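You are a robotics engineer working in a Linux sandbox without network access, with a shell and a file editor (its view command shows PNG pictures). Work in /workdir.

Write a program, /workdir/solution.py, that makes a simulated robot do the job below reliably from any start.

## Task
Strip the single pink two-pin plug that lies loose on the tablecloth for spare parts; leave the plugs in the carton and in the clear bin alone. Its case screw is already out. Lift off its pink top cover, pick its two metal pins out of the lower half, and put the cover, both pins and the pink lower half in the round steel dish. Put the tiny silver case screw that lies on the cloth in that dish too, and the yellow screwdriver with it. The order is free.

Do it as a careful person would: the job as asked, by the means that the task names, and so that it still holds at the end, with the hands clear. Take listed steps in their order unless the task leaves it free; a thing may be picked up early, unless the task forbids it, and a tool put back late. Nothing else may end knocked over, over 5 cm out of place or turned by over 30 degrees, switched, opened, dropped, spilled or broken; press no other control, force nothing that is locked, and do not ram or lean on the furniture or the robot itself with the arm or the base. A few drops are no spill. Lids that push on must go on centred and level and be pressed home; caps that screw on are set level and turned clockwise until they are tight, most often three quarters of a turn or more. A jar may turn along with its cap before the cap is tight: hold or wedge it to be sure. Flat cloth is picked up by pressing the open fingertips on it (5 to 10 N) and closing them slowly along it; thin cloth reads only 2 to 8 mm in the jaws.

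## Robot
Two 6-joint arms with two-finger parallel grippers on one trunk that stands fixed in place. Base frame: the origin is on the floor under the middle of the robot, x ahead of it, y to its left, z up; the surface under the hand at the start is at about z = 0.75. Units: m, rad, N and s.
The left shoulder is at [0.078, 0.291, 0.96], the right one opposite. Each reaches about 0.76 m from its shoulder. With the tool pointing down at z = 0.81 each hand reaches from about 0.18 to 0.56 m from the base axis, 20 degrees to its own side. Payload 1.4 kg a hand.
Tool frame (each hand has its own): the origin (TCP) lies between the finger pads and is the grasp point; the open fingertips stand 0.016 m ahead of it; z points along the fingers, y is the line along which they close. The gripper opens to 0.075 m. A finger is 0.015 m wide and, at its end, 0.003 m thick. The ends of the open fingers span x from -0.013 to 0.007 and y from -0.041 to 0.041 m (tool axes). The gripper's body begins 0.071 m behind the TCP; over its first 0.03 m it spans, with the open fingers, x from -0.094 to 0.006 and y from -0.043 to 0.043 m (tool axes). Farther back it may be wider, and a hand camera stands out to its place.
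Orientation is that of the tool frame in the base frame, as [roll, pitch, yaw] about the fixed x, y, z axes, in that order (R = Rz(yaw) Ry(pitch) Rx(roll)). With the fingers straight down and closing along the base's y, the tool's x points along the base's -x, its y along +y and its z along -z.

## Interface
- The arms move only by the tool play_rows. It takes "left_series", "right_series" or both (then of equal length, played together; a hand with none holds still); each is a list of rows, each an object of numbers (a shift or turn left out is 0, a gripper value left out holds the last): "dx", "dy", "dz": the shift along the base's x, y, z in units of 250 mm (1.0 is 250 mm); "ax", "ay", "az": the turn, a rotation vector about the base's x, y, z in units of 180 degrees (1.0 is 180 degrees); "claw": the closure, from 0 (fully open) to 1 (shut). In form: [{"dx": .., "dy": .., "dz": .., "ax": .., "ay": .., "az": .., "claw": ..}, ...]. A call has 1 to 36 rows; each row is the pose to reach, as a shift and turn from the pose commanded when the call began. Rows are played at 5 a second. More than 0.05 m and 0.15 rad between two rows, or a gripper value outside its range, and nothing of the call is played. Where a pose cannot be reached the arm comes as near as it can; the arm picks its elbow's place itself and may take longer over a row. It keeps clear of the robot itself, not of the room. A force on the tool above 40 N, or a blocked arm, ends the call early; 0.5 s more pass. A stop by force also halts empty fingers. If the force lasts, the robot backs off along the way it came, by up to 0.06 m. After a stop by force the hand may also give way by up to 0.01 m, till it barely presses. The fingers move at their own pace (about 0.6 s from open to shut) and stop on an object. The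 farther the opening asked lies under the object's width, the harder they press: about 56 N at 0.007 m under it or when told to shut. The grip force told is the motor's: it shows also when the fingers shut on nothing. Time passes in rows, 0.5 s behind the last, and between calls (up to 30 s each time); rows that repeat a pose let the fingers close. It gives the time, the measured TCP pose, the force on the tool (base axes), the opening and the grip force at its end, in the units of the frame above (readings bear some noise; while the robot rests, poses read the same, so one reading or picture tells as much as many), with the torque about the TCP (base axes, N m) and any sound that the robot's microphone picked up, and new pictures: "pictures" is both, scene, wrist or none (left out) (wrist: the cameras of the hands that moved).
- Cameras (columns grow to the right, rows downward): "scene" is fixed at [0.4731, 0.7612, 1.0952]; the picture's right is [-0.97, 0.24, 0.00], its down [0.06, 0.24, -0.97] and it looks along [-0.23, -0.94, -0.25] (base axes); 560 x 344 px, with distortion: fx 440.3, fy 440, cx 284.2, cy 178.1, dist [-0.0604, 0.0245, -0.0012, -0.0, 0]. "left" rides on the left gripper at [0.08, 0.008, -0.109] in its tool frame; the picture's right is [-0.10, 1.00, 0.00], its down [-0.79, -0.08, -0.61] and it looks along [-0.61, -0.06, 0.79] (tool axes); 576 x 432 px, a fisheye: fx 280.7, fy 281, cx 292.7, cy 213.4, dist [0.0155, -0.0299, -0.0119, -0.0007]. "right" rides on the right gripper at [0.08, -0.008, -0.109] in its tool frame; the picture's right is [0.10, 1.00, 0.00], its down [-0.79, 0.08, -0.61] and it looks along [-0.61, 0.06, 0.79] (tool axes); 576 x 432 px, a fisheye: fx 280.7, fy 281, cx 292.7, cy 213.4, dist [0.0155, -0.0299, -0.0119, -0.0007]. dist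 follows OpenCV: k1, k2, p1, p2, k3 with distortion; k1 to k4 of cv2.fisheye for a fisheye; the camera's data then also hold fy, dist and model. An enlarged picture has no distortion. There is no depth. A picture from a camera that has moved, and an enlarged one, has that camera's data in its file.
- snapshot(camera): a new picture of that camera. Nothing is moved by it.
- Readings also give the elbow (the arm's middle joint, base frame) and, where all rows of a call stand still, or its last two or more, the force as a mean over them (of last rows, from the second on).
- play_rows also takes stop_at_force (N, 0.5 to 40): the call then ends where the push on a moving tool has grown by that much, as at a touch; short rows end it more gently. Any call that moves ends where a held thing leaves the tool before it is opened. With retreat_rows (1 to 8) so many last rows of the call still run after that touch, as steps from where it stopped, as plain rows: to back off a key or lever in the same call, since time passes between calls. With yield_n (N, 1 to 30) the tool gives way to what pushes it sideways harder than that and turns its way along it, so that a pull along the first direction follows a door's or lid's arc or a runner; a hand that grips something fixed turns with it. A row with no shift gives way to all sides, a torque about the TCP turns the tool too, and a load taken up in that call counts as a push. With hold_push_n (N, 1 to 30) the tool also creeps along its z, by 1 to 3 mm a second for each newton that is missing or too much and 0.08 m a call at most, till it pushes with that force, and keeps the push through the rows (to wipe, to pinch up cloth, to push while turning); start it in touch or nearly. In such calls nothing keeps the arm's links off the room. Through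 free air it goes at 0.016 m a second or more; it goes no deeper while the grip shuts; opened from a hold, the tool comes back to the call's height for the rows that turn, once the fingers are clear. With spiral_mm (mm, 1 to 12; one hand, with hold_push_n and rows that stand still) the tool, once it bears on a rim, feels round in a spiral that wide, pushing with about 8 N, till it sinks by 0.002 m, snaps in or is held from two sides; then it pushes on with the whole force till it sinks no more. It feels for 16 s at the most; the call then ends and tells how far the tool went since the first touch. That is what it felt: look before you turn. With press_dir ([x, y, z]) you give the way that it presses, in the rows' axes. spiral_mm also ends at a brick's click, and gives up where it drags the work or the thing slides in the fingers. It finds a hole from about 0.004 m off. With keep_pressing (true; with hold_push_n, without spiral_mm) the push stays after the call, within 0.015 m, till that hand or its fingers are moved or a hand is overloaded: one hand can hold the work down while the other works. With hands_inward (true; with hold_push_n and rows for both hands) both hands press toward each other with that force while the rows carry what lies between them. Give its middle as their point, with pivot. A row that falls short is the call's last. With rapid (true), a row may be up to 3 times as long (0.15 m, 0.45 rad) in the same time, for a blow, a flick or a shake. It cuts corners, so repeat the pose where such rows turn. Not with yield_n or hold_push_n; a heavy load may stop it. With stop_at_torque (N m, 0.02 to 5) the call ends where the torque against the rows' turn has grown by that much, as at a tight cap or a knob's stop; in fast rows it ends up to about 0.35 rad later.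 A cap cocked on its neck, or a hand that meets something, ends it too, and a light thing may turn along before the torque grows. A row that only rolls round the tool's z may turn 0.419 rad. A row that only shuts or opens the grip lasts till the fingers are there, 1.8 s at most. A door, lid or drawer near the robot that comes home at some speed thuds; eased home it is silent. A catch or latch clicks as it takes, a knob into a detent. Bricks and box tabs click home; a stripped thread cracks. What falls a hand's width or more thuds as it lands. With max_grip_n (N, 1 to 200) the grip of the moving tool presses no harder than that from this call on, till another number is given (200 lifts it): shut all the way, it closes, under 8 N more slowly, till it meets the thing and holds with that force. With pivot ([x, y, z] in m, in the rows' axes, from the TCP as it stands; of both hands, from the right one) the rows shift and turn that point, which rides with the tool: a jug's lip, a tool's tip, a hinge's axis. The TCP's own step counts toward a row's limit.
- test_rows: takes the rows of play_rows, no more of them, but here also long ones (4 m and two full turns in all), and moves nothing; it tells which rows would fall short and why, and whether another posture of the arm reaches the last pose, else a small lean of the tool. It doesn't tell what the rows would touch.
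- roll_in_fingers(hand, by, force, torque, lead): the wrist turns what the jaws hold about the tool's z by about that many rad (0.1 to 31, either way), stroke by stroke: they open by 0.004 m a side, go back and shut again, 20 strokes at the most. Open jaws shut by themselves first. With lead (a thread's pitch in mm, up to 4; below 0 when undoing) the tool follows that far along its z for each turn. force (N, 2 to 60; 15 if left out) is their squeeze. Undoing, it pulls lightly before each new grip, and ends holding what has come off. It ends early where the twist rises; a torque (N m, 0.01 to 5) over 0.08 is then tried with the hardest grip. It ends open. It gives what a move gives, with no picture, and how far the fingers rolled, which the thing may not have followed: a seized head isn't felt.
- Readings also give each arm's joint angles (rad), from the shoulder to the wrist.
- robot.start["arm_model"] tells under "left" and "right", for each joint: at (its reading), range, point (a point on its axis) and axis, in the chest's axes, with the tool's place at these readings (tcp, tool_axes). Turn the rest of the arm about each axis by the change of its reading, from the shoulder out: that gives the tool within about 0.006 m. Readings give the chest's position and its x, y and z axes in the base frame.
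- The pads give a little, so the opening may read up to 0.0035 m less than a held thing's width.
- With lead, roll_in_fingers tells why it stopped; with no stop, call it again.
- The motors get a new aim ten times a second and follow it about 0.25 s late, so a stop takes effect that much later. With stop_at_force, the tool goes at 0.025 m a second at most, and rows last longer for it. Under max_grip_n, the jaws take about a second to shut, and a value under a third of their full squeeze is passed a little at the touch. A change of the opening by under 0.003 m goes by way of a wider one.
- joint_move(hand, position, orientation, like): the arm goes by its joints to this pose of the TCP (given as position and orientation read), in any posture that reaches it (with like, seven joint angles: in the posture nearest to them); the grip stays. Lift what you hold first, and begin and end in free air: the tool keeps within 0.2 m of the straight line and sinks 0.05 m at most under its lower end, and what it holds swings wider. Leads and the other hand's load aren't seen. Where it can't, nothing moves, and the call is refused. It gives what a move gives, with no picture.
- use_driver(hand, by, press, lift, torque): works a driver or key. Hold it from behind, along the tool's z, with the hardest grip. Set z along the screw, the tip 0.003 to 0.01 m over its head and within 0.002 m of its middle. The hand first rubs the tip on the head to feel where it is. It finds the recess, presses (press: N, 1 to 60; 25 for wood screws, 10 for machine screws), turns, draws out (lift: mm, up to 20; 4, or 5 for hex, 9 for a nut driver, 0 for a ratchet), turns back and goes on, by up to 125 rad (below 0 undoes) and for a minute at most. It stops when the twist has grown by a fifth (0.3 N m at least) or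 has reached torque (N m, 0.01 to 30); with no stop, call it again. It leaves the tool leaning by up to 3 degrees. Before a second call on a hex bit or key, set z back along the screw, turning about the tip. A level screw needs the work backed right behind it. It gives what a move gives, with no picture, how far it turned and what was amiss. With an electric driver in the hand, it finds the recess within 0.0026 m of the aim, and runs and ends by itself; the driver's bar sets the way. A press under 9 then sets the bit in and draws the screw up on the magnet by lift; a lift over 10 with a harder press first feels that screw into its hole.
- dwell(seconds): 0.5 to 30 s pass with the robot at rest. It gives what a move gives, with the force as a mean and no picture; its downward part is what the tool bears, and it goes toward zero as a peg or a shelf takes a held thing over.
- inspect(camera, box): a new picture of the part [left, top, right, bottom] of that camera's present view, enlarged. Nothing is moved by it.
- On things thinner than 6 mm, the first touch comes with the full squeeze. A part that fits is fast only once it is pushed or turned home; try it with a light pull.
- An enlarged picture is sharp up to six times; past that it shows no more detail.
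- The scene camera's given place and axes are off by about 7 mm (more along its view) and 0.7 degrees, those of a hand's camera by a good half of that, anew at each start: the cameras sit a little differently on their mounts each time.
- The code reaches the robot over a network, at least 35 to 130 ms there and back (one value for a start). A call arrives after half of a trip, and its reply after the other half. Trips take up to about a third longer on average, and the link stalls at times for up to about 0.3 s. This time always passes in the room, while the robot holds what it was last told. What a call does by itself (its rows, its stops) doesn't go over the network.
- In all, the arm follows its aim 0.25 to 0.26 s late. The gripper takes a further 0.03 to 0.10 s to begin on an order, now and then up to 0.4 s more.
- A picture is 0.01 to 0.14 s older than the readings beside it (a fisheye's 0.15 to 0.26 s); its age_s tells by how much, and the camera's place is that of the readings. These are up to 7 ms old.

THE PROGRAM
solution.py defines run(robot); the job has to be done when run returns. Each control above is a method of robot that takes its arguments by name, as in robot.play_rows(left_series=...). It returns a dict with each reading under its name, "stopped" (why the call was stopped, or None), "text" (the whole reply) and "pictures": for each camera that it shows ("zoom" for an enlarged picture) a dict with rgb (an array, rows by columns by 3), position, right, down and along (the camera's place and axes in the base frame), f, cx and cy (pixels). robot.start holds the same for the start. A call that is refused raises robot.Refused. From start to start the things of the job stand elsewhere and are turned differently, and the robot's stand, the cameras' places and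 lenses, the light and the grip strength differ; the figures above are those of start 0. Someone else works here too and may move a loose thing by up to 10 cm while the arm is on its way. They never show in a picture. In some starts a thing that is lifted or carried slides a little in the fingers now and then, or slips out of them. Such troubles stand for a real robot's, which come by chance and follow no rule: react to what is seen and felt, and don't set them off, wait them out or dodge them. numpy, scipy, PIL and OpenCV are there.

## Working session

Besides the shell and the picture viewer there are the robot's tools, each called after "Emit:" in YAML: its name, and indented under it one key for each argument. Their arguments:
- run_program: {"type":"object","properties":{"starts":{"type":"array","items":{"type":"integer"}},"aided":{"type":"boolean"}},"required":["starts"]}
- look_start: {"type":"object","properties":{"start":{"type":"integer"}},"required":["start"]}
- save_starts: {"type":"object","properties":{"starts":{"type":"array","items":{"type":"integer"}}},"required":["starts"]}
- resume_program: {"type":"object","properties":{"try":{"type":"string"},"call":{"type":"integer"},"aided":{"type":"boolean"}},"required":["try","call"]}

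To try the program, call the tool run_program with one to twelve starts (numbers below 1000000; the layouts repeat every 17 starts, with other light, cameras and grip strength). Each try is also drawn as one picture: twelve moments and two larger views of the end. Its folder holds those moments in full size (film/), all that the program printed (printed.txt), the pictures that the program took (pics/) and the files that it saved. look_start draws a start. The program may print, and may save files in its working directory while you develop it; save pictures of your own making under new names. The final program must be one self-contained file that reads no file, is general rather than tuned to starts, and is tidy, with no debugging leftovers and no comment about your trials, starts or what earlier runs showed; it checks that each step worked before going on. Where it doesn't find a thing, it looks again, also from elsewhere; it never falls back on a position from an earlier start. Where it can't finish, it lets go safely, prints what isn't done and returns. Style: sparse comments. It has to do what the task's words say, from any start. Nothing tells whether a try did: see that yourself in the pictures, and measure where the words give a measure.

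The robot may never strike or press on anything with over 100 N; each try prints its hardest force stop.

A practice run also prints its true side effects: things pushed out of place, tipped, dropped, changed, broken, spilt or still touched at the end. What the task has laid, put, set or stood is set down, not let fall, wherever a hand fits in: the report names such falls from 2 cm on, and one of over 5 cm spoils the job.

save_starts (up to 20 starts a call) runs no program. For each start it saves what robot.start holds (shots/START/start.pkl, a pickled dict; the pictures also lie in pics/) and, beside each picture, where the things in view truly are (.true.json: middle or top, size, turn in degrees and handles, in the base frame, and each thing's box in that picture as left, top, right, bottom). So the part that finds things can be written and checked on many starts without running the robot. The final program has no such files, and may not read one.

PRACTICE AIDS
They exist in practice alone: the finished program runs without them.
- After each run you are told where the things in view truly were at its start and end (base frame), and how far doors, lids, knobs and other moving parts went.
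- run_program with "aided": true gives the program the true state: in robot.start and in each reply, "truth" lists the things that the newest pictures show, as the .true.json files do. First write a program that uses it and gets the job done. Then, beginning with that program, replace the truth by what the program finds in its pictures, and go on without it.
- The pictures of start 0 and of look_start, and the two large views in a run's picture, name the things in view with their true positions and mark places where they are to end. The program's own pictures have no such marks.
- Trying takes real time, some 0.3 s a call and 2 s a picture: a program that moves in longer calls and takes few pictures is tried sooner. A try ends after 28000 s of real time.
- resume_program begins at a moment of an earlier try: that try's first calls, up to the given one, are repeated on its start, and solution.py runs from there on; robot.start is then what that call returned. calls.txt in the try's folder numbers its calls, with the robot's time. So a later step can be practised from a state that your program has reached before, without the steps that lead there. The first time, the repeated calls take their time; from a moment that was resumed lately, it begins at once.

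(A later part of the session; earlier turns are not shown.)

```bash
cd /workdir && cat src/a_geometry.py src/b_arm.py
```

```text
"""Strips the loose plug and puts its parts, its screw and the screwdriver in the steel dish.

The arms' readings are only roughly true, so every hand picture is located on a map of the
tablecloth's pattern. Things and fingertips are measured in that map's frame.
"""
import cv2
import numpy as np
from scipy.optimize import least_squares, minimize
from scipy.spatial.transform import Rotation

TABLE = 0.75
UP = np.array([0.0, 0.0, 1.0])
norm = np.linalg.norm


class Trouble(Exception):
    """A step did not work."""


def turn(vector):
    return Rotation.from_rotvec(vector).as_matrix()


def turn_between(a, b):
    """The rotation vector that takes the axes a to the axes b."""
    return Rotation.from_matrix(b @ np.swapaxes(a, -1, -2)).as_rotvec()


def apply(R, v):
    return (R @ np.asarray(v)[..., None])[..., 0]


def wrap(angle):
    return (angle + np.pi) % (2 * np.pi) - np.pi


def heading(yaw):
    return np.stack([np.cos(yaw), np.sin(yaw), np.zeros_like(yaw)], -1)


def attitude(yaw, pitch=0.0, roll=0.0):
    """Tool axes with the fingers down; a positive pitch leans the fingertips out along the yaw."""
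    angles = np.stack(np.broadcast_arrays(yaw, -np.asarray(pitch), roll), -1)
    return Rotation.from_euler('ZYX', angles).as_matrix() * [-1, 1, -1]


def angles_of(R):
    return Rotation.from_matrix(R * [-1, 1, -1]).as_euler('ZYX') * [1, -1, 1]


def blur(image, sigma):
    return cv2.GaussianBlur(image, (0, 0), sigma)


def disc(radius):
    size = 2 * int(round(radius)) + 1
    return cv2.getStructuringElement(cv2.MORPH_ELLIPSE, (size, size))


def sample(image, u, mode=cv2.INTER_LINEAR):
    """The image's values at the pixels u; 0 outside it."""
    flat = np.clip(np.reshape(u, (-1, 2)), -9, 9999).astype(np.float32)
    rows = np.resize(flat, (len(flat) // 1024 + 1, 1024, 2))
    values = cv2.remap(image, rows, None, mode).reshape(-1, *image.shape[2:])
    return values[:len(flat)].reshape(np.shape(u)[:-1] + image.shape[2:])


def grid(*axes):
    return np.stack(np.meshgrid(*axes, indexing='ij'), -1).reshape(-1, len(axes))


def span(half, step):
    return np.arange(-int(half / step), int(half / step) + 1) * step


def trace(corners, step):
    """A line through the corners, cut into short pieces, each given by its two ends."""
    corners = np.asarray(corners, float)
    runs = [np.linspace(a, b, int(norm(b - a) / step) + 2) for a, b in zip(corners, corners[1:])]
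    return np.concatenate([np.stack([run[:-1], run[1:]], 1) for run in runs])


def best_of(score, guesses, steps, soft, keep=4):
    """Climbs score(parameters, softness) from the best few guesses; gives the top and its parameters."""
    first = np.concatenate([score(part, soft) for part in np.array_split(guesses, len(guesses) // 1500 + 1)])
    around, tops = grid(*[(0, -1, 1)] * len(steps)) * steps, []
    for _ in range(keep):
        x = guesses[np.argmax(first)]
        first[(np.abs(guesses - x) < 2.5 * np.asarray(steps)).all(1)] = -np.inf
        for size, softness in ((0.5, soft), (0.25, soft / 2), (0.12, 1), (0.05, 1)):
            for _ in range(6):
                values = score(x + size * around, softness)
                x = x + size * around[np.argmax(values)]
                if np.argmax(values) == 0:
                    break
        tops.append((values.max(), x))
    return max(tops, key=lambda top: top[0])


class View:
    """A picture with its camera's place t and axes R."""

    def __init__(self, picture):
        self.rgb = np.asarray(picture['rgb'])
        self.focal = np.array([picture['f'], picture.get('fy', picture['f'])])
        self.centre = np.array([picture['cx'], picture['cy']])
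        self.size = np.array(self.rgb.shape[1::-1])
        self.dist = np.array(picture['dist']) if picture.get('model') == 'fisheye' else None
        axes = np.stack([picture['right'], picture['down'], picture['along']], 1)
        self.R = Rotation.from_matrix(axes).as_matrix()
        self.t = np.array(picture['position'], float)
        self.clear = np.ones(self.rgb.shape[:2], np.uint8)
        self.cache = {}

    def bent(self, angle):
        a2, k = angle * angle, self.dist
        return angle * (1 + a2 * (k[0] + a2 * (k[1] + a2 * (k[2] + a2 * k[3]))))

    def pixels(self, d):
        """Pixels of points given in the camera's axes."""
        if self.dist is None:
            return self.centre + self.focal * d[..., :2] / np.maximum(d[..., 2:], 1e-3)
        r = np.hypot(d[..., 0], d[..., 1]) + 1e-12
        angle = np.arctan2(r, d[..., 2])
        scale = np.where(angle < 1.3, self.bent(angle), 3.0) / r
        return self.centre + self.focal * d[..., :2] * scale[..., None]

    def rays(self, u):
        a = (np.asarray(u, float) - self.centre) / self.focal
        r = norm(a, axis=-1, keepdims=True) + 1e-12
        angle = np.arctan(r) if self.dist is None else r
        for _ in range(0 if self.dist is None else 10):
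            angle = np.minimum(angle + r - self.bent(angle), 1.35)
        return np.concatenate([a / r * np.sin(angle), np.cos(angle)], -1)

    def project(self, points):
        return self.pixels((np.asarray(points) - self.t) @ self.R)

    def ground(self, u, z=TABLE):
        d = self.rays(u) @ self.R.T
        return self.t + d * (z - self.t[2]) / np.minimum(d[..., 2:], -1e-3)

    def sees(self, points, margin=0):
        u = self.project(np.reshape(points, (-1, 3)))
        inside = ((u >= margin) & (u < self.size - 1 - margin)).all(1)
        return inside & (sample(self.clear, u, cv2.INTER_NEAREST) > 0)

    def hide(self, points):
        """Marks what the hull of the points covers as not to be looked at."""
        d = (points - self.t) @ self.R
        u = self.pixels(d[d[:, 2] > 0.3 * norm(d, axis=1)])
        if len(u):
            cv2.fillConvexPoly(self.clear, cv2.convexHull(np.round(u).astype(np.int32)), 0)

    def per_metre(self, point):
        return self.focal[0] / norm(np.asarray(point) - self.t)

    def sharpness(self):
        """How much steeper than a blurred edge each pixel is, and its direction as a doubled angle."""
        if 'sharpness' not in self.cache:
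            light = np.sqrt(self.rgb.astype(np.float32) + 8)
            fine, broad = (np.stack([cv2.Sobel(blur(light, sigma), -1, *d) / 8 for d in ((1, 0), (0, 1))])
                           for sigma in (0.8, 2.2))
            steep, (gx, gy) = np.sqrt((fine * fine).sum((0, 3))) + 1e-6, fine
            direction = np.dstack([(gx * gx - gy * gy).sum(2), (2 * gx * gy).sum(2)]) / steep[..., None] ** 2
            self.cache['sharpness'] = np.maximum(steep - 1.1 * np.sqrt((broad * broad).sum((0, 3))), 0), direction
        return self.cache['sharpness']

    def edge_match(self, u, soft):
        """For pieces of line, given by their ends' pixels: how well each lies along a sharp edge."""
        if soft not in self.cache:
            sharp, direction = self.sharpness()
            self.cache[soft] = blur(direction * (self.clear * sharp / (sharp + 0.08))[..., None], 0.8 * soft)
        dx, dy = np.moveaxis(u[..., 1, :] - u[..., 0, :], -1, 0)
        edge = sample(self.cache[soft], (u[..., 0, :] + u[..., 1, :]) / 2)
        return (edge[..., 0] * (dy * dy - dx * dx) - edge[..., 1] * 2 * dx * dy) / (dx * dx + dy * dy + 1e-9)


JOINTS = [0, 1, 3, 4, 5, 6]
FULL_OPEN = 0.075
TIP = np.array([-0.001, 0.0, 0.016])
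# Error model: joint offsets, sag per N m, turn and shift of the shoulder and of the camera's mount.
ERROR_MEAN = np.r_[0, 0.012, 0, 0, 0, 0, 0, 0.0005, 0.0005, 0.008, 0.04, 0,
                   0, -0.018, 0, 0, 0, 0, np.zeros(6)]
ERROR_SPREAD = np.r_[0.02, 0.01, 0.01, 0.05, 0.02, 0.05, 1e-6, 0.001, 0.001, 0.01, 0.015, 1e-6,
                     0.01, 0.01, 0.01, 0.002, 0.002, 0.003, [0.008] * 3, [0.005] * 3]
LINK_MASS = np.array([0, 1.3, 1.0, 0.45, 0.4, 0.6])
# A finger's height above its end, front, back and thickness; and its outline as the hand's camera sees it.
FINGER = np.array([(0, 5.5, -5, 3), (13.5, 7, -17.5, 5), (25, 8.5, -25, 7), (48, 11, -42, 18),
                   (64, 11, -90, 26), (87, 11, -90, 26)]) * 1e-3
FINGER_EDGES = trace(np.array([(-24.6, 0, -25), (-17.2, 0, -13.5), (-4.8, 0, 0), (5.5, 0, 0), (5.5, 2.9, 0.8),
                               (8.5, 4.8, -24)]) * 1e-3, 0.001)


class Arm:
    """One arm's kinematics. Its poses are those of the point midway between the fingertips' ends."""

    def __init__(self, start, name):
        self.name, self.side = name, 1 if name == 'left' else -1
        model, chest = start['arm_model'][name], np.array(start['chest axes']).T
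        self.zero = np.array(model['at'])[JOINTS]
        self.limits = np.array(model['range'])[JOINTS].T
        self.points = np.array(model['point'])[JOINTS] @ chest.T + start['chest position']
        self.axes = np.array(model['axis'])[JOINTS] @ chest.T
        self.axes /= norm(self.axes, axis=1, keepdims=True)
        self.tcp = chest @ model['tcp'] + start['chest position']
        self.tool = Rotation.from_matrix(chest @ np.array(model['tool_axes']).T).as_matrix()
        self.shoulder = self.points[0]
        self.errors = ERROR_MEAN.copy()
        self.drift = np.eye(3), np.zeros(3)
        self.sightings = []
        self.read(start)
        self.aim = self.q.copy()
        self.opening = FULL_OPEN
        self.measured = False
        self.wide = self.load = None
        p, R = self.chain(self.q)[:2]
        view = View(start['pictures'][name])
        self.mount = R.T @ view.R, R.T @ (view.t - p)
        self.tip_in_camera = self.mount[0].T @ (TIP - self.mount[1])

    def read(self, reply):
        p = np.array(reply[self.name + '_position'])
        R = Rotation.from_euler('xyz', reply[self.name + '_orientation']).as_matrix()
        seed = np.array(reply[self.name + '_joint angles'])[JOINTS]
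        self.q = self.solve(p, R, seed, self.chain, margin=-0.05)[0]
        self.width = reply[self.name + '_gripper_width']
        self.force = np.array(reply.get(self.name + '_mean force', reply[self.name + '_force']))

    def chain(self, q):
        """The tool's pose as the motors reckon it, and the joints' points and axes."""
        R, t = np.broadcast_to(np.eye(3), q.shape[:-1] + (3, 3)), 0.0
        points, axes = [], []
        for i, (point, axis) in enumerate(zip(self.points, self.axes)):
            points.append(R @ point + t)
            axes.append(R @ axis)
            R = R @ turn((q[..., i, None] - self.zero[i]) * axis)
            t = points[-1] - R @ point
        return R @ self.tcp + t, R @ self.tool, np.stack(points, -2), np.stack(axes, -2)

    def gravity(self, q):
        _, R, points, axes = self.chain(q)
        ends = np.concatenate([points[..., 1:, :], points[..., 5:, :] + 0.08 * R[..., None, :, 2]], -2)
        lever = (points + ends)[..., None, :, :] / 2 - points[..., :, None, :]
        moment = (np.triu(np.ones((6, 6)))[..., None] * LINK_MASS[:, None] * lever).sum(-2)
        return (np.cross(moment, -9.81 * UP) * axes).sum(-1)

    def modelled_camera(self, q, e):
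        p, R, points, axes = self.chain(q + e[:6] + e[6:12] * self.gravity(q))
        lean = turn(e[12:15])
        p, R = self.shoulder + e[15:18] + (p - self.shoulder) @ lean.T, lean @ R
        return p + R @ (self.mount[1] + e[21:24]), R @ self.mount[0] @ turn(e[18:21]), points, axes

    def camera(self, q):
        t, R, points, axes = self.modelled_camera(q, self.errors)
        return t + self.drift[1], self.drift[0] @ R, points, axes

    def tip(self, q):
        t, R, points, axes = self.camera(q)
        return t + R @ self.tip_in_camera, R @ self.mount[0].T, points, axes

    @property
    def pose(self):
        return self.tip(self.q)[:2]

    @staticmethod
    def jacobian(p, points, axes):
        return np.swapaxes(np.concatenate([np.cross(axes, p[..., None, :] - points), axes], -1), -1, -2)

    def solve(self, p, R, q, forward, margin):
        for _ in range(16):
            at, axes_at, points, axes = forward(q)
            error = np.concatenate([p - at, 0.3 * turn_between(axes_at, R)], -1)
            if np.abs(error).max() < 1e-5:
                break
            J = self.jacobian(at, points, axes) * np.r_[1, 1, 1, 0.3, 0.3, 0.3][:, None]
            Jt = np.swapaxes(J, -1, -2)
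            step = np.linalg.solve(Jt @ J + 1e-5 * np.eye(6), Jt @ error[..., None])[..., 0]
            step /= np.maximum(1, np.abs(step).max(-1, keepdims=True) / 0.4)
            q = np.clip(q + step, self.limits[0] + margin, self.limits[1] - margin)
        return q, np.abs(error).max(-1) < 3e-4

    def bearing(self, p):
        return np.arctan2(p[..., 1] - self.shoulder[1], p[..., 0] - self.shoulder[0])

    def radius(self, p):
        return norm(np.asarray(p)[..., :2] - self.shoulder[:2], axis=-1)

    def reach(self, p, R, margin=0.04):
        """Joint angles for these fingertip poses, and which of them can be reached."""
        bearing = self.bearing(p)
        twist = wrap(angles_of(R)[..., 0] - bearing)
        seed = np.stack(np.broadcast_arrays(bearing * self.axes[0, 2], 0.8, 1.3, 1.0, 1.57,
                                            twist * self.axes[5, 2] / abs(self.axes[5, 2])), -1)
        q, ok = self.solve(p, R, seed, self.tip, margin)
        return q, ok & (q[..., 2] > 0.25)

    def misfit(self, e, gauge=lambda t, R: (t, R)):
        """How far the error model e is from where the camera was seen to be, and from the usual."""
        q, t, R = (np.array(x) for x in zip(*self.sightings))
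        t, R = gauge(t, R)
        t0, R0 = self.modelled_camera(q, e)[:2]
        return np.r_[(t - t0).ravel() / 0.0005, turn_between(R0, R).ravel() / 0.002,
                     (e - ERROR_MEAN) / ERROR_SPREAD]

    def learn(self, view):
        self.sightings = self.sightings[:8] + self.sightings[8:][-25:] + [(self.q, view.t, view.R)]
        self.errors = least_squares(self.misfit, self.errors, x_scale=ERROR_SPREAD, loss='soft_l1',
                                    f_scale=2, max_nfev=5).x
        t, R = self.modelled_camera(self.q, self.errors)[:2]
        self.drift = view.R @ R.T, view.t - t

    def path(self, poses, speed):
        """Joint aims, one a row, that lead through the poses in arcs about the shoulder."""
        def polar(p, R):
            yaw, pitch, roll = angles_of(R)
            return np.r_[self.radius(p), self.bearing(p), p[2], wrap(yaw - self.bearing(p)), pitch, roll]

        at, stations = polar(*self.pose), []
        for pose in poses:
            to = polar(*pose)
            d = to - at
            n = int(max(norm(d[:3] * [1, max(at[0], to[0]), 1]) / speed,
                        norm([d[1] + d[3], d[4], d[5]]) / min(0.11, 5 * speed))) + 1
            stations.extend(at + d * np.arange(1, n + 1)[:, None] / n)
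            at = to
        r, bearing, z, twist, pitch, roll = np.transpose(stations)
        p = self.shoulder * [1, 1, 0] + r[:, None] * heading(bearing) + z[:, None] * UP
        R = attitude(twist + bearing, pitch, roll)
        q = self.reach(p, R, margin=0.025)[0]
        if norm(self.tip(q)[0] - p, axis=1).max() > 0.006:
            raise Trouble(f'the {self.name} arm cannot go there')
        return list(q)

    def lead(self):
        """How far the commanded place lies from where the tool has got to."""
        return self.chain(self.aim)[0] - self.chain(self.q)[0]

    def shifted_aim(self, shift):
        p, R = self.chain(self.aim)[:2]
        return self.solve(p + shift, R, self.aim, self.chain, margin=0.005)[0]

    def rows(self, aims, opening):
        p0, R0 = self.chain(self.aim)[:2]
        p, R = self.chain(np.array(aims))[:2]
        values = np.c_[(p - p0) / 0.25, turn_between(R0, R) / np.pi]
        rows = [dict(zip(('dx', 'dy', 'dz', 'ax', 'ay', 'az'), map(float, v))) for v in values]
        return [dict(row, claw=float(1 - opening / FULL_OPEN)) for row in rows]

    def measure_fingers(self, views):
        """Finds the open fingertips in enlarged pictures of each, which shows how the camera sits."""
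        ahead = self.tip_in_camera / norm(self.tip_in_camera)
        lines = [(FINGER_EDGES + [0, FULL_OPEN / 2, 0]) * [1, s, 1] @ self.mount[0] for s in (-1, 1)]

        def tips(x):
            return self.tip_in_camera + x[..., :3] * [1, 1, 0] + x[..., 2:3] * ahead

        def score(x, soft):
            spin = turn(-x[:, 3:] * ahead)[:, None]
            return np.mean([view.edge_match(view.pixels(line @ spin + tips(x)[:, None, None]), soft).mean(1)
                            for view, line in zip(views, lines)], 0)

        guesses = grid(span(0.014, 0.0008), span(0.014, 0.0008), span(0.016, 0.003), [0.0])
        top, x = best_of(score, guesses, [0.0008, 0.0008, 0.003, 0.01], 5)
        debug('fingers', self.name, round(top, 2), x * 1000)
        if top > 0.25:
            self.tip_in_camera, self.measured = tips(x), True


def finger_points(heights, side, opening):
    """Points on a finger at these heights above its end, in the fingertip frame."""
    front, back, thick = (np.interp(heights, FINGER[:, 0], column) for column in FINGER[:, 1:].T)
    return np.concatenate([np.c_[x, side * (opening / 2 + y), -np.asarray(heights)]
                           for x in (front, (front + back) / 2, back) for y in (0 * thick, thick)])


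def hand_points(opening):
    heights = np.r_[np.arange(0, 0.048, 0.004), 0.055, 0.064]
    body = grid((0.008, -0.04, -0.094), (-0.045, 0, 0.045), [-0.087])
    camera = grid((0.055, 0.1), (-0.03, 0.03), [-0.105])
    return np.r_[finger_points(heights, -1, opening), finger_points(heights, 1, opening), body, camera]
```

```bash
cd /workdir && cat src/c_cloth.py src/d_things.py
```

```text
CELL = 0.0015
ORIGIN = np.array([0.0, -0.72, TABLE])
MAP_SHAPE = (570, 1000)


def cell_points(ij, z=TABLE):
    ij = np.asarray(ij, float)
    return np.concatenate([ORIGIN[:2] + ij * CELL, np.full(ij.shape[:-1] + (1,), z)], -1)


def cells_of(points):
    return (np.asarray(points)[..., :2] - ORIGIN[:2]) / CELL


def on_map(layer, points):
    return sample(layer, cells_of(points)[..., ::-1], cv2.INTER_NEAREST)


def pattern_of(view):
    """The cloth's pattern in the picture, laid on the map at even contrast, and its weight (0 if unseen)."""
    if 'grey' not in view.cache:
        colour = blur(view.rgb.astype(np.float32), 2) + 15
        view.cache['grey'] = np.sqrt(view.rgb.mean(2, dtype=np.float32) + 4), colour.min(2) > 0.6 * colour.max(2)
    grey, colourless = view.cache['grey']
    coarse = np.stack(np.meshgrid(*(np.arange(0, n, 5) + 2 for n in MAP_SHAPE), indexing='ij'), -1)
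    d = (cell_points(coarse) - view.t) @ view.R
    range2 = (d * d).sum(-1)
    footprint = range2 / (view.t[2] - TABLE) / view.focal[0]
    weight = np.where((footprint < 0.004) & (d[..., 2] > 0.45 * np.sqrt(range2)),
                      np.maximum(footprint / 0.001, 0.8) ** -2, 0)
    u = cv2.resize(view.pixels(d).astype(np.float32), MAP_SHAPE[::-1], interpolation=cv2.INTER_CUBIC)
    weight = cv2.resize(weight.astype(np.float32), MAP_SHAPE[::-1], interpolation=cv2.INTER_NEAREST)
    weight *= cv2.erode(cv2.remap(view.clear * colourless, u, None, cv2.INTER_NEAREST), disc(1))
    seen = (weight > 0).astype(np.float32)

    def smooth(a, size):
        total, count = (cv2.blur(cv2.blur(b, (size, size)), (size, size)) for b in (a * seen, seen))
        return total / (count + 1e-3)

    grey = cv2.remap(grey, u, None, cv2.INTER_LINEAR)
    pattern = smooth(grey, 3) - smooth(grey, 15)
    pattern /= np.sqrt(smooth(pattern * pattern, 29) + 0.03)
    return np.clip(pattern, -2.5, 2.5) * seen, weight


def features_of(pattern, weight):
    image, mask = np.uint8(pattern * 50 + 128), cv2.erode(np.uint8(weight > 0), disc(5))
    marks, looks = cv2.SIFT_create(2000).detectAndCompute(image, mask)
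    return np.reshape([mark.pt[::-1] for mark in marks], (-1, 2)), looks


def match_features(a, b):
    """Pairs of table points with like features in a and b, where the two may be centimetres apart."""
    none = np.zeros((2, 0, 3))
    if min(len(a[0]), len(b[0])) < 10:
        return none
    near = norm(a[0][:, None] - b[0], axis=2) < 0.1 / CELL
    unlike = np.where(near, (a[1] ** 2).sum(1)[:, None] + (b[1] ** 2).sum(1) - 2 * a[1] @ b[1].T, np.inf)
    least, second = np.partition(unlike, 1, axis=1)[:, :2].T
    good = (least < 0.6 * second) & (least <= unlike.min(0)[unlike.argmin(1)])
    if good.sum() < 12:
        return none
    first, other = a[0][good], b[0][unlike.argmin(1)[good]]
    agree = cv2.findHomography(first, other, cv2.RANSAC, 1.5)[1].ravel() > 0
    return cell_points([first[agree], other[agree]]) if agree.sum() >= 12 else none


def match_patches(a, b, search, step, least):
    """Pairs of nearby table points at which the patterns a and b look alike."""
    half = 13
    whole = cv2.blur(np.uint8((a[1] > 0) & (b[1] > 0)) * 100, (2 * half + 1,) * 2) > 97
    edge, found = half + search, []
    for i, j in np.argwhere(whole[edge:-edge:step, edge:-edge:step]) * step + edge:
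        score = cv2.matchTemplate(b[0][i - edge:i + edge + 1, j - edge:j + edge + 1],
                                  a[0][i - half:i + half + 1, j - half:j + half + 1], cv2.TM_CCOEFF_NORMED)
        _, best, _, (x, y) = cv2.minMaxLoc(score)
        if best > least and 0 < min(x, y) and max(x, y) < 2 * search:
            fine = [0.5 * (s[0] - s[2]) / (s[0] - 2 * s[1] + s[2] - 1e-9)
                    for s in (score[y - 1:y + 2, x], score[y, x - 1:x + 2])]
            found.append([(i, j), (i + y - search + fine[0], j + x - search + fine[1])])
    return np.swapaxes(cell_points(np.reshape(found, (-1, 2, 2))), 0, 1)


def landing(t, R, rays):
    """Where rays meet the table, and how that moves with a turn and a shift of the camera."""
    d = apply(R, rays)
    arm = d * (TABLE - t[..., 2:]) / d[:, 2:]
    flat = np.concatenate([np.broadcast_to(np.eye(2), (len(d), 2, 2)), -d[:, :2, None] / d[:, 2:, None]], 2)
    spin = np.stack([np.cross(axis, arm) for axis in np.eye(3)], -1)
    return (t + arm)[:, :2], np.concatenate([flat @ spin, flat], 2)


class ClothMap:
    def __init__(self, views):
        self.total, self.weight = np.zeros((2, *MAP_SHAPE), np.float32)
        self.sums = np.zeros((3, *MAP_SHAPE), np.float32)
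        for view in views:
            self.add(view)

    def add(self, view):
        pattern, weight = pattern_of(view)
        self.total += pattern * weight
        self.weight += weight
        self.sums += [pattern * np.sqrt(weight), pattern * pattern * weight, np.sqrt(weight)]

    def table(self):
        """Where pictures agree on the pattern, and the hull of that: the bare cloth and the table."""
        agreement = (self.sums[0] ** 2 - self.sums[1]) / (self.sums[2] ** 2 - self.weight + 1e-3)
        bare = cv2.morphologyEx(np.uint8(blur(agreement, 7) > 0.3), cv2.MORPH_OPEN, disc(8))
        _, labels, stats, _ = cv2.connectedComponentsWithStats(bare)
        if len(stats) < 2:
            raise Trouble('the tablecloth is not in sight')
        bare = np.uint8(labels == 1 + np.argmax(stats[1:, cv2.CC_STAT_AREA]))
        hull = cv2.fillConvexPoly(np.zeros_like(bare), cv2.convexHull(cv2.findNonZero(bare)), 1)
        return cv2.morphologyEx(bare, cv2.MORPH_CLOSE, disc(12)), hull

    def locate(self, view, rough=False):
        """Corrects the view's pose so that it fits the map; False if it does not."""
        known = self.total / (self.weight + 1e-9), self.weight
        t0, R0 = view.t, view.R
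        prior = np.r_[[0.04 if rough else 0.01] * 3, [0.015 if rough else 0.003] * 3] ** -2.0
        stages = [(lambda seen: match_features(features_of(*seen), features_of(*known)), 0.002),
                  (lambda seen: match_patches(seen, known, 6, 14, 0.6), 0.001),
                  (lambda seen: match_patches(seen, known, 3, 9, 0.7), 0.0003)]
        for match, noise in stages[not rough:]:
            a, b = match(pattern_of(view))
            miss = np.zeros(0)
            if len(a) < 8:
                break
            rays = view.rays(view.project(a))
            for widen in (8, 4, 2, 1, 1, 1):
                at, J = landing(view.t, view.R, rays)
                error = at - b[:, :2]
                miss = norm(error, axis=1)
                w = 0.25 / ((widen * noise) ** 2 + miss ** 2)
                moved = np.r_[turn_between(R0, view.R), view.t - t0]
                step = -np.linalg.solve(np.einsum('n,nij,nik->jk', w, J, J) + np.diag(prior),
                                        np.einsum('n,nij,ni->j', w, J, error) + prior * moved)
                view.R, view.t = turn(step[:3]) @ view.R, view.t + step[3:]
        if (miss < 0.0007).sum() < max(15, 0.5 * len(miss)):
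            view.t, view.R = t0, R0
            return False
        return True


def adjust_bundle(views, marks, match, noise):
    """Moves the views till their matched marks agree; gives each one's count of matches that do."""
    pairs = []
    for i, first in enumerate(views):
        for j, second in enumerate(views[:i]):
            a, b = match(marks[i], marks[j])
            if len(a) > 3:
                pairs.append((i, j, first.rays(first.project(a)), second.rays(second.project(b))))
    before = [(v.t, v.R) for v in views]
    n, prior = len(views), np.repeat((0.05, 0.02), 3) ** -2.0
    for widen in (16, 8, 4, 2, 1, 1, 1, 1, 1):
        H, g, shrink, counts = np.kron(np.eye(n), np.diag(prior)), np.zeros((n, 6)), np.zeros(n), np.zeros(n)
        for i, j, rays_i, rays_j in pairs:
            a, Ja = landing(views[i].t, views[i].R, rays_i)
            b, Jb = landing(views[j].t, views[j].R, rays_j)
            miss2 = ((a - b) ** 2).sum(1)
            w = 0.25 / ((widen * noise) ** 2 + miss2)
            J, index = np.concatenate([Ja, -Jb], 2), np.r_[6 * i:6 * i + 6, 6 * j:6 * j + 6]
            H[np.ix_(index, index)] += np.einsum('n,nij,nik->jk', w, J, J)
            g.ravel()[index] += np.einsum('n,nij,ni->j', w, J, a - b)
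            shrink[[i, j]] += w @ miss2 / (views[i].t[2] + views[j].t[2] - 2 * TABLE)
            counts[[i, j]] += (miss2 < (2.5 * noise) ** 2).sum()
        # A smaller map has smaller misses; that must not count as a better fit.
        g[:, 5] -= shrink
        g += prior * [np.r_[turn_between(R, v.R), v.t - t] for v, (t, R) in zip(views, before)]
        for v, step in zip(views, -np.linalg.solve(H, g.ravel()).reshape(n, 6)):
            v.R, v.t = turn(step[:3]) @ v.R, v.t + step[3:]
    return counts


def regauge(g, t, R):
    """Shifts, turns and scales camera poses about the table's plane."""
    middle, spin = np.array([0.4, 0, TABLE]), turn(g[2] * UP)
    return middle + [g[0], g[1], 0] + (1 + g[3]) * (t - middle) @ spin.T, spin @ R


def fit_arms(arms):
    """Finds the arms' errors together with the map's true place and scale, which it returns."""
    def misfit(x):
        return np.concatenate([arm.misfit(e, lambda t, R: regauge(x[:4], t, R))
                               for arm, e in zip(arms, x[4:].reshape(len(arms), -1))])

    x = least_squares(misfit, np.r_[np.zeros(4), np.tile(ERROR_MEAN, len(arms))], loss='soft_l1', f_scale=2,
                      x_scale=np.r_[[0.01] * 4, np.tile(ERROR_SPREAD, len(arms))], max_nfev=25).x
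    for arm, e in zip(arms, x[4:].reshape(len(arms), -1)):
        arm.errors, arm.drift = e, (np.eye(3), np.zeros(3))
        arm.sightings = [(q, *regauge(x[:4], t, R)) for q, t, R in arm.sightings]
    return x[:4]


RIM, RIM_RADIUS = TABLE + 0.042, 0.075
FLOOR, FLOOR_RADIUS = TABLE + 0.013, 0.0635
# Boxes (from x, to x, half width, bottom, top) about the place where a thing is gripped.
# A shell is the cover or the lower half by itself.
SHAPES = {'plug': [(-0.0215, 0.0215, 0.014, 0, 0.016)],
          'shell': [(-0.0215, 0.0215, 0.014, 0, 0.008)],
          'pin': [(-0.004, 0.004, 0.003, 0, 0.010), (0.004, 0.025, 0.001, 0, 0.007)],
          'screw': [(-0.0075, 0.0075, 0.0025, 0, 0.005)],
          'upright screw': [(-0.0025, 0.0025, 0.0025, 0, 0.015)],
          'screwdriver': [(-0.0325, 0.0325, 0.0085, 0, 0.017), (0.0325, 0.1085, 0.002, 0.0065, 0.0105)]}
PLUG_SIDE = np.array([(-21.3, 12, 0), (-17, 9.8, 0), (-12.8, 9, 0), (-8.5, 10.3, 0), (-3.5, 13.8, 0),
                      (21.3, 13.8, 0)]) * 1e-3
PLUG_OUTLINE = trace(np.r_[PLUG_SIDE, PLUG_SIDE[::-1] * [1, -1, 1], PLUG_SIDE[:1]], 0.002)
CIRCLE = trace(heading(np.linspace(0, 2 * np.pi, 49)), 1)
DISH_OUTLINE = np.r_[CIRCLE * RIM_RADIUS + (RIM - TABLE) * UP, CIRCLE * FLOOR_RADIUS + (FLOOR - TABLE - 0.001) * UP]


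class Thing:
    def __init__(self, shape, p, yaw, score=1.0, base=TABLE):
        self.shape, self.kind, self.score = shape, shape.split()[-1], score
        self.p, self.yaw = np.r_[p[:2], base], yaw
        self.R = turn(yaw * UP)

    def points(self, step=0.003):
        boxes = [grid(np.linspace(a, b, int((b - a) / step) + 2), np.linspace(-w, w, int(2 * w / step) + 2), (low, high))
                 for a, b, w, low, high in SHAPES[self.shape]]
        return self.p + np.concatenate(boxes) @ self.R.T

    def boxes(self, grow):
        return [self.p + grid((a - grow, b + grow), (-w - grow, w + grow), (low, high + grow)) @ self.R.T
                for a, b, w, low, high in SHAPES[self.shape]]


def dish_points(dish):
    return dish + np.r_[CIRCLE[:, 0] * (RIM_RADIUS + 0.002) + (RIM - TABLE) * UP, CIRCLE[:, 0] * 0.068]


def overhead(view, z, cell=0.001):
    """The near part of a wide picture seen from above: colours against the cloth's, what is seen, and where."""
    half = min(1.5 * (view.t[2] - TABLE), 0.36)
    middle = view.t + 0.5 * half * view.R[:, 2]
    line = span(half, cell)
    points = grid(middle[0] + line, middle[1] + line, [z]).reshape(len(line), len(line), 3)
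    u = view.project(points)
    seen = sample(view.clear, u, cv2.INTER_NEAREST) > 0
    rgb = sample(view.rgb, u).astype(np.float32) + 4
    greyish = seen & (rgb.min(2) > 0.55 * rgb.max(2))
    return rgb / (np.median(rgb[greyish], 0) if greyish.any() else 255), seen, points


def patches(mask):
    count, labels, stats, _ = cv2.connectedComponentsWithStats(mask)
    return [labels == k for k in range(1, count) if stats[k, cv2.CC_STAT_AREA] > 50]


def axis_of(points):
    """The middle, direction, length and width of a patch."""
    mean = points.mean(0)
    along = np.linalg.eigh(np.cov(points[:, :2].T))[1][:, 1]
    yaw = np.arctan2(along[1], along[0])
    local = (points - mean) @ turn(yaw * UP)
    return mean + turn(yaw * UP) @ (local.min(0) + local.max(0)) / 2, yaw, *np.ptp(local, axis=0)[:2]


def find_dish(views, around, half):
    """The dish's middle on the table, or None."""
    def score(x, soft):
        lines = DISH_OUTLINE + np.c_[x, np.full(len(x), TABLE)][:, None, None]
        each = np.sort([view.edge_match(view.project(lines), soft).mean(1) for view in views], 0)
        return each[-3:].mean(0)

    guesses = grid(span(half, 0.004), span(half, 0.004))
    top, x = best_of(score, guesses[norm(guesses, axis=1) <= half] + around[:2], [0.004, 0.004], 3.5)
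    debug('dish', round(top, 2), x)
    return np.r_[x, TABLE] if top > 0.16 else None


def placed(lines, x, z):
    """The lines shifted and turned by each row (x, y, yaw)."""
    moved = lines.reshape(-1, 3) @ turn(-x[:, 2:] * UP) + np.c_[x[:, :2], np.full(len(x), z)][:, None]
    return moved.reshape(len(x), *lines.shape)


def fit_plug(view, shape, middle, yaw, base):
    height = SHAPES[shape][0][-1]

    def score(x, soft):
        foot = placed(PLUG_OUTLINE, x, base)
        along, sight = foot[:, :, 1] - foot[:, :, 0], view.t - foot[:, :, 0]
        facing = along[..., 0] * sight[..., 1] > along[..., 1] * sight[..., 0]
        top, low = (view.edge_match(view.project(foot + z * UP), soft) for z in (height - 0.0004, 0.0004))
        return np.where(facing, 0.4 * top + 0.6 * low, top).mean(1)

    near = view.ground(view.project(middle), base + 0.6 * height)
    yaws = yaw + np.r_[span(0.8, 0.15), span(0.8, 0.15) + np.pi]
    guesses = grid(near[0] + span(0.0061, 0.002), near[1] + span(0.0061, 0.002), yaws)
    top, x = best_of(score, guesses, [0.002, 0.002, 0.15], max(0.0015 * view.per_metre(near), 1.5), keep=3)
    return Thing(shape, x, x[2], top, base)


def find_plugs(view, allowed, base=TABLE):
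    """The loose plug or its shells in a wide picture."""
    colour, seen, points = overhead(view, base + 0.01)
    red = colour[..., 0]
    coarse = np.clip(np.where(seen, red, 1)[::6, ::6] * 40, 0, 255).astype(np.uint8)
    around = cv2.resize(cv2.medianBlur(coarse, 15), red.shape) / 40
    pale = seen & (red > 1.35 * around) & (colour[..., 2] > 0.55 * red)
    solid = cv2.morphologyEx(pale.astype(np.uint8), cv2.MORPH_CLOSE, disc(1))
    found = []
    for patch in patches(cv2.morphologyEx(solid, cv2.MORPH_OPEN, disc(5))):
        middle, yaw, length, width = axis_of(points[patch])
        if 0.03 < length < 0.075 and 0.02 < width < 0.055 and patch.sum() > 500 and allowed(middle):
            fits = [fit_plug(view, shape, middle, yaw, base) for shape in ('plug', 'shell')]
            thing = fits[0] if fits[0].score > 0.93 * fits[1].score else fits[1]
            if thing.score > 0.35:
                debug('plug?', [(f.shape, round(f.score, 2)) for f in fits], thing.p, round(np.median(red[patch] / around[patch]), 2))
            thing.score *= min(1, np.median(red[patch] / around[patch]) / 2.2)
            found.append(thing)
    return [thing for thing in found if thing.score > 0.37]


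def find_screwdrivers(view, allowed, base=TABLE):
    """Yellow handles with a shaft; a cable is longer or runs out of sight."""
    colour, seen, points = overhead(view, base + 0.009)
    red, green, blue = np.moveaxis(colour, -1, 0)
    yellow = (seen & (blue < 0.55 * green) & (green > 0.6 * red) & (red > 0.9)).astype(np.uint8)
    solid = cv2.morphologyEx(yellow, cv2.MORPH_CLOSE, disc(5))
    inner = cv2.erode(seen.astype(np.uint8), disc(3), borderValue=0)
    shaft = np.concatenate([trace([(0.036, y, 0), (0.1, y, 0)], 0.002) for y in (-0.0017, 0.0017)])
    found = []
    for patch in patches(cv2.morphologyEx(solid, cv2.MORPH_OPEN, disc(2))):
        middle, yaw, length, width = axis_of(points[patch])
        if 0.048 < length < 0.085 and 0.013 < width < 0.03 and patch.sum() > 620 and allowed(middle):
            x = grid(middle[:1], middle[1:2], yaw + np.r_[span(0.12, 0.01), span(0.12, 0.01) + np.pi])
            score = view.edge_match(view.project(placed(shaft, x, base + 0.007)), 1.5).mean(1)
            if inner[patch].all() and score.max() > 0.15:
                found.append(Thing('screwdriver', middle, x[np.argmax(score), 2], score.max(), base))
    return found


def sharp_spots(view, base=TABLE):
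    """Small sharp patches in an enlarged picture, as (pixels, sharpest pixel, whether seen whole)."""
    mm = view.per_metre(view.ground(view.centre, base)) * 1e-3
    sharp = view.sharpness()[0]
    dense = blur(sharp * view.clear, 0.5 * mm)
    level = 0.07 + 3 * blur(np.minimum(sharp, 0.15), 12 * mm)
    mask = cv2.morphologyEx((dense > level).astype(np.uint8), cv2.MORPH_CLOSE, disc(1.2 * mm))
    inner = cv2.erode(view.clear, disc(mm), borderValue=0)
    count, labels, stats, _ = cv2.connectedComponentsWithStats(mask)
    peaks, spots = blur(dense, 0.6 * mm), []
    for k in range(1, count):
        if 6 * mm * mm < stats[k, cv2.CC_STAT_AREA] and stats[k, 2:4].max() < 45 * mm:
            i, j = np.nonzero(labels == k)
            top = np.argmax(peaks[i, j])
            if peaks[i[top], j[top]] > 2 * level[i[top], j[top]]:
                spots.append((np.c_[j, i], np.array([j[top], i[top]]), inner[i, j].all()))
    return spots


def find_small(view, base=TABLE):
    """The pins and screws in an enlarged picture."""
    rgb = blur(view.rgb.astype(np.float32), 1.5) + 4
    red, green, blue = np.moveaxis(rgb / np.median(rgb[view.clear > 0], 0), -1, 0)
    brassy = (blue < 0.62 * red) & (green > 0.6 * red) & (blue < 0.8 * green)
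    found = []
    for pixels, peak, whole in sharp_spots(view, base):
        hull = cv2.fillConvexPoly(np.zeros_like(view.clear), cv2.convexHull(pixels.astype(np.int32)), 1) > 0
        points = view.ground(pixels, base + 0.005)
        middle, yaw, length, width = axis_of(points)
        brass = view.ground(np.argwhere(hull & brassy)[:, ::-1], base + 0.0055)
        area = len(brass) / view.per_metre(middle) ** 2
        debug('small?', whole, middle, 'mm', round(length * 1e3, 1), round(width * 1e3, 1), 'brass', round(area * 1e6))
        if not whole:
            continue
        if 25e-6 < area < 130e-6 and 0.02 < length < 0.04 and width < 0.016:
            block = np.median(brass, 0)
            blade = points[norm(points - block, axis=1) > 0.009]
            along = heading(axis_of(blade)[1])
            along *= np.sign(along @ (blade.mean(0) - block))
            found.append(Thing('pin', block, np.arctan2(along[1], along[0]), base=base))
        elif area < 25e-6 and 0.004 < width < 0.009 and length < 0.023:
            head = view.ground(peak, base + 0.0145)
            foot = view.ground(view.project(np.r_[head[:2], base]), base + 0.005)
            top = view.ground(peak, base + 0.005)
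            along = np.clip((points - top) @ (foot - top) / (norm(foot - top) ** 2 + 1e-9), 0, 1)
            if np.mean(norm(points - top - along[:, None] * (foot - top), axis=1) < 0.0046) > 0.96:
                found.append(Thing('upright screw', head, 0.0, base=base))
            elif length > 0.011:
                found.append(Thing('screw', view.ground(view.project(middle), base + 0.002), yaw, base=base))
    return found
```

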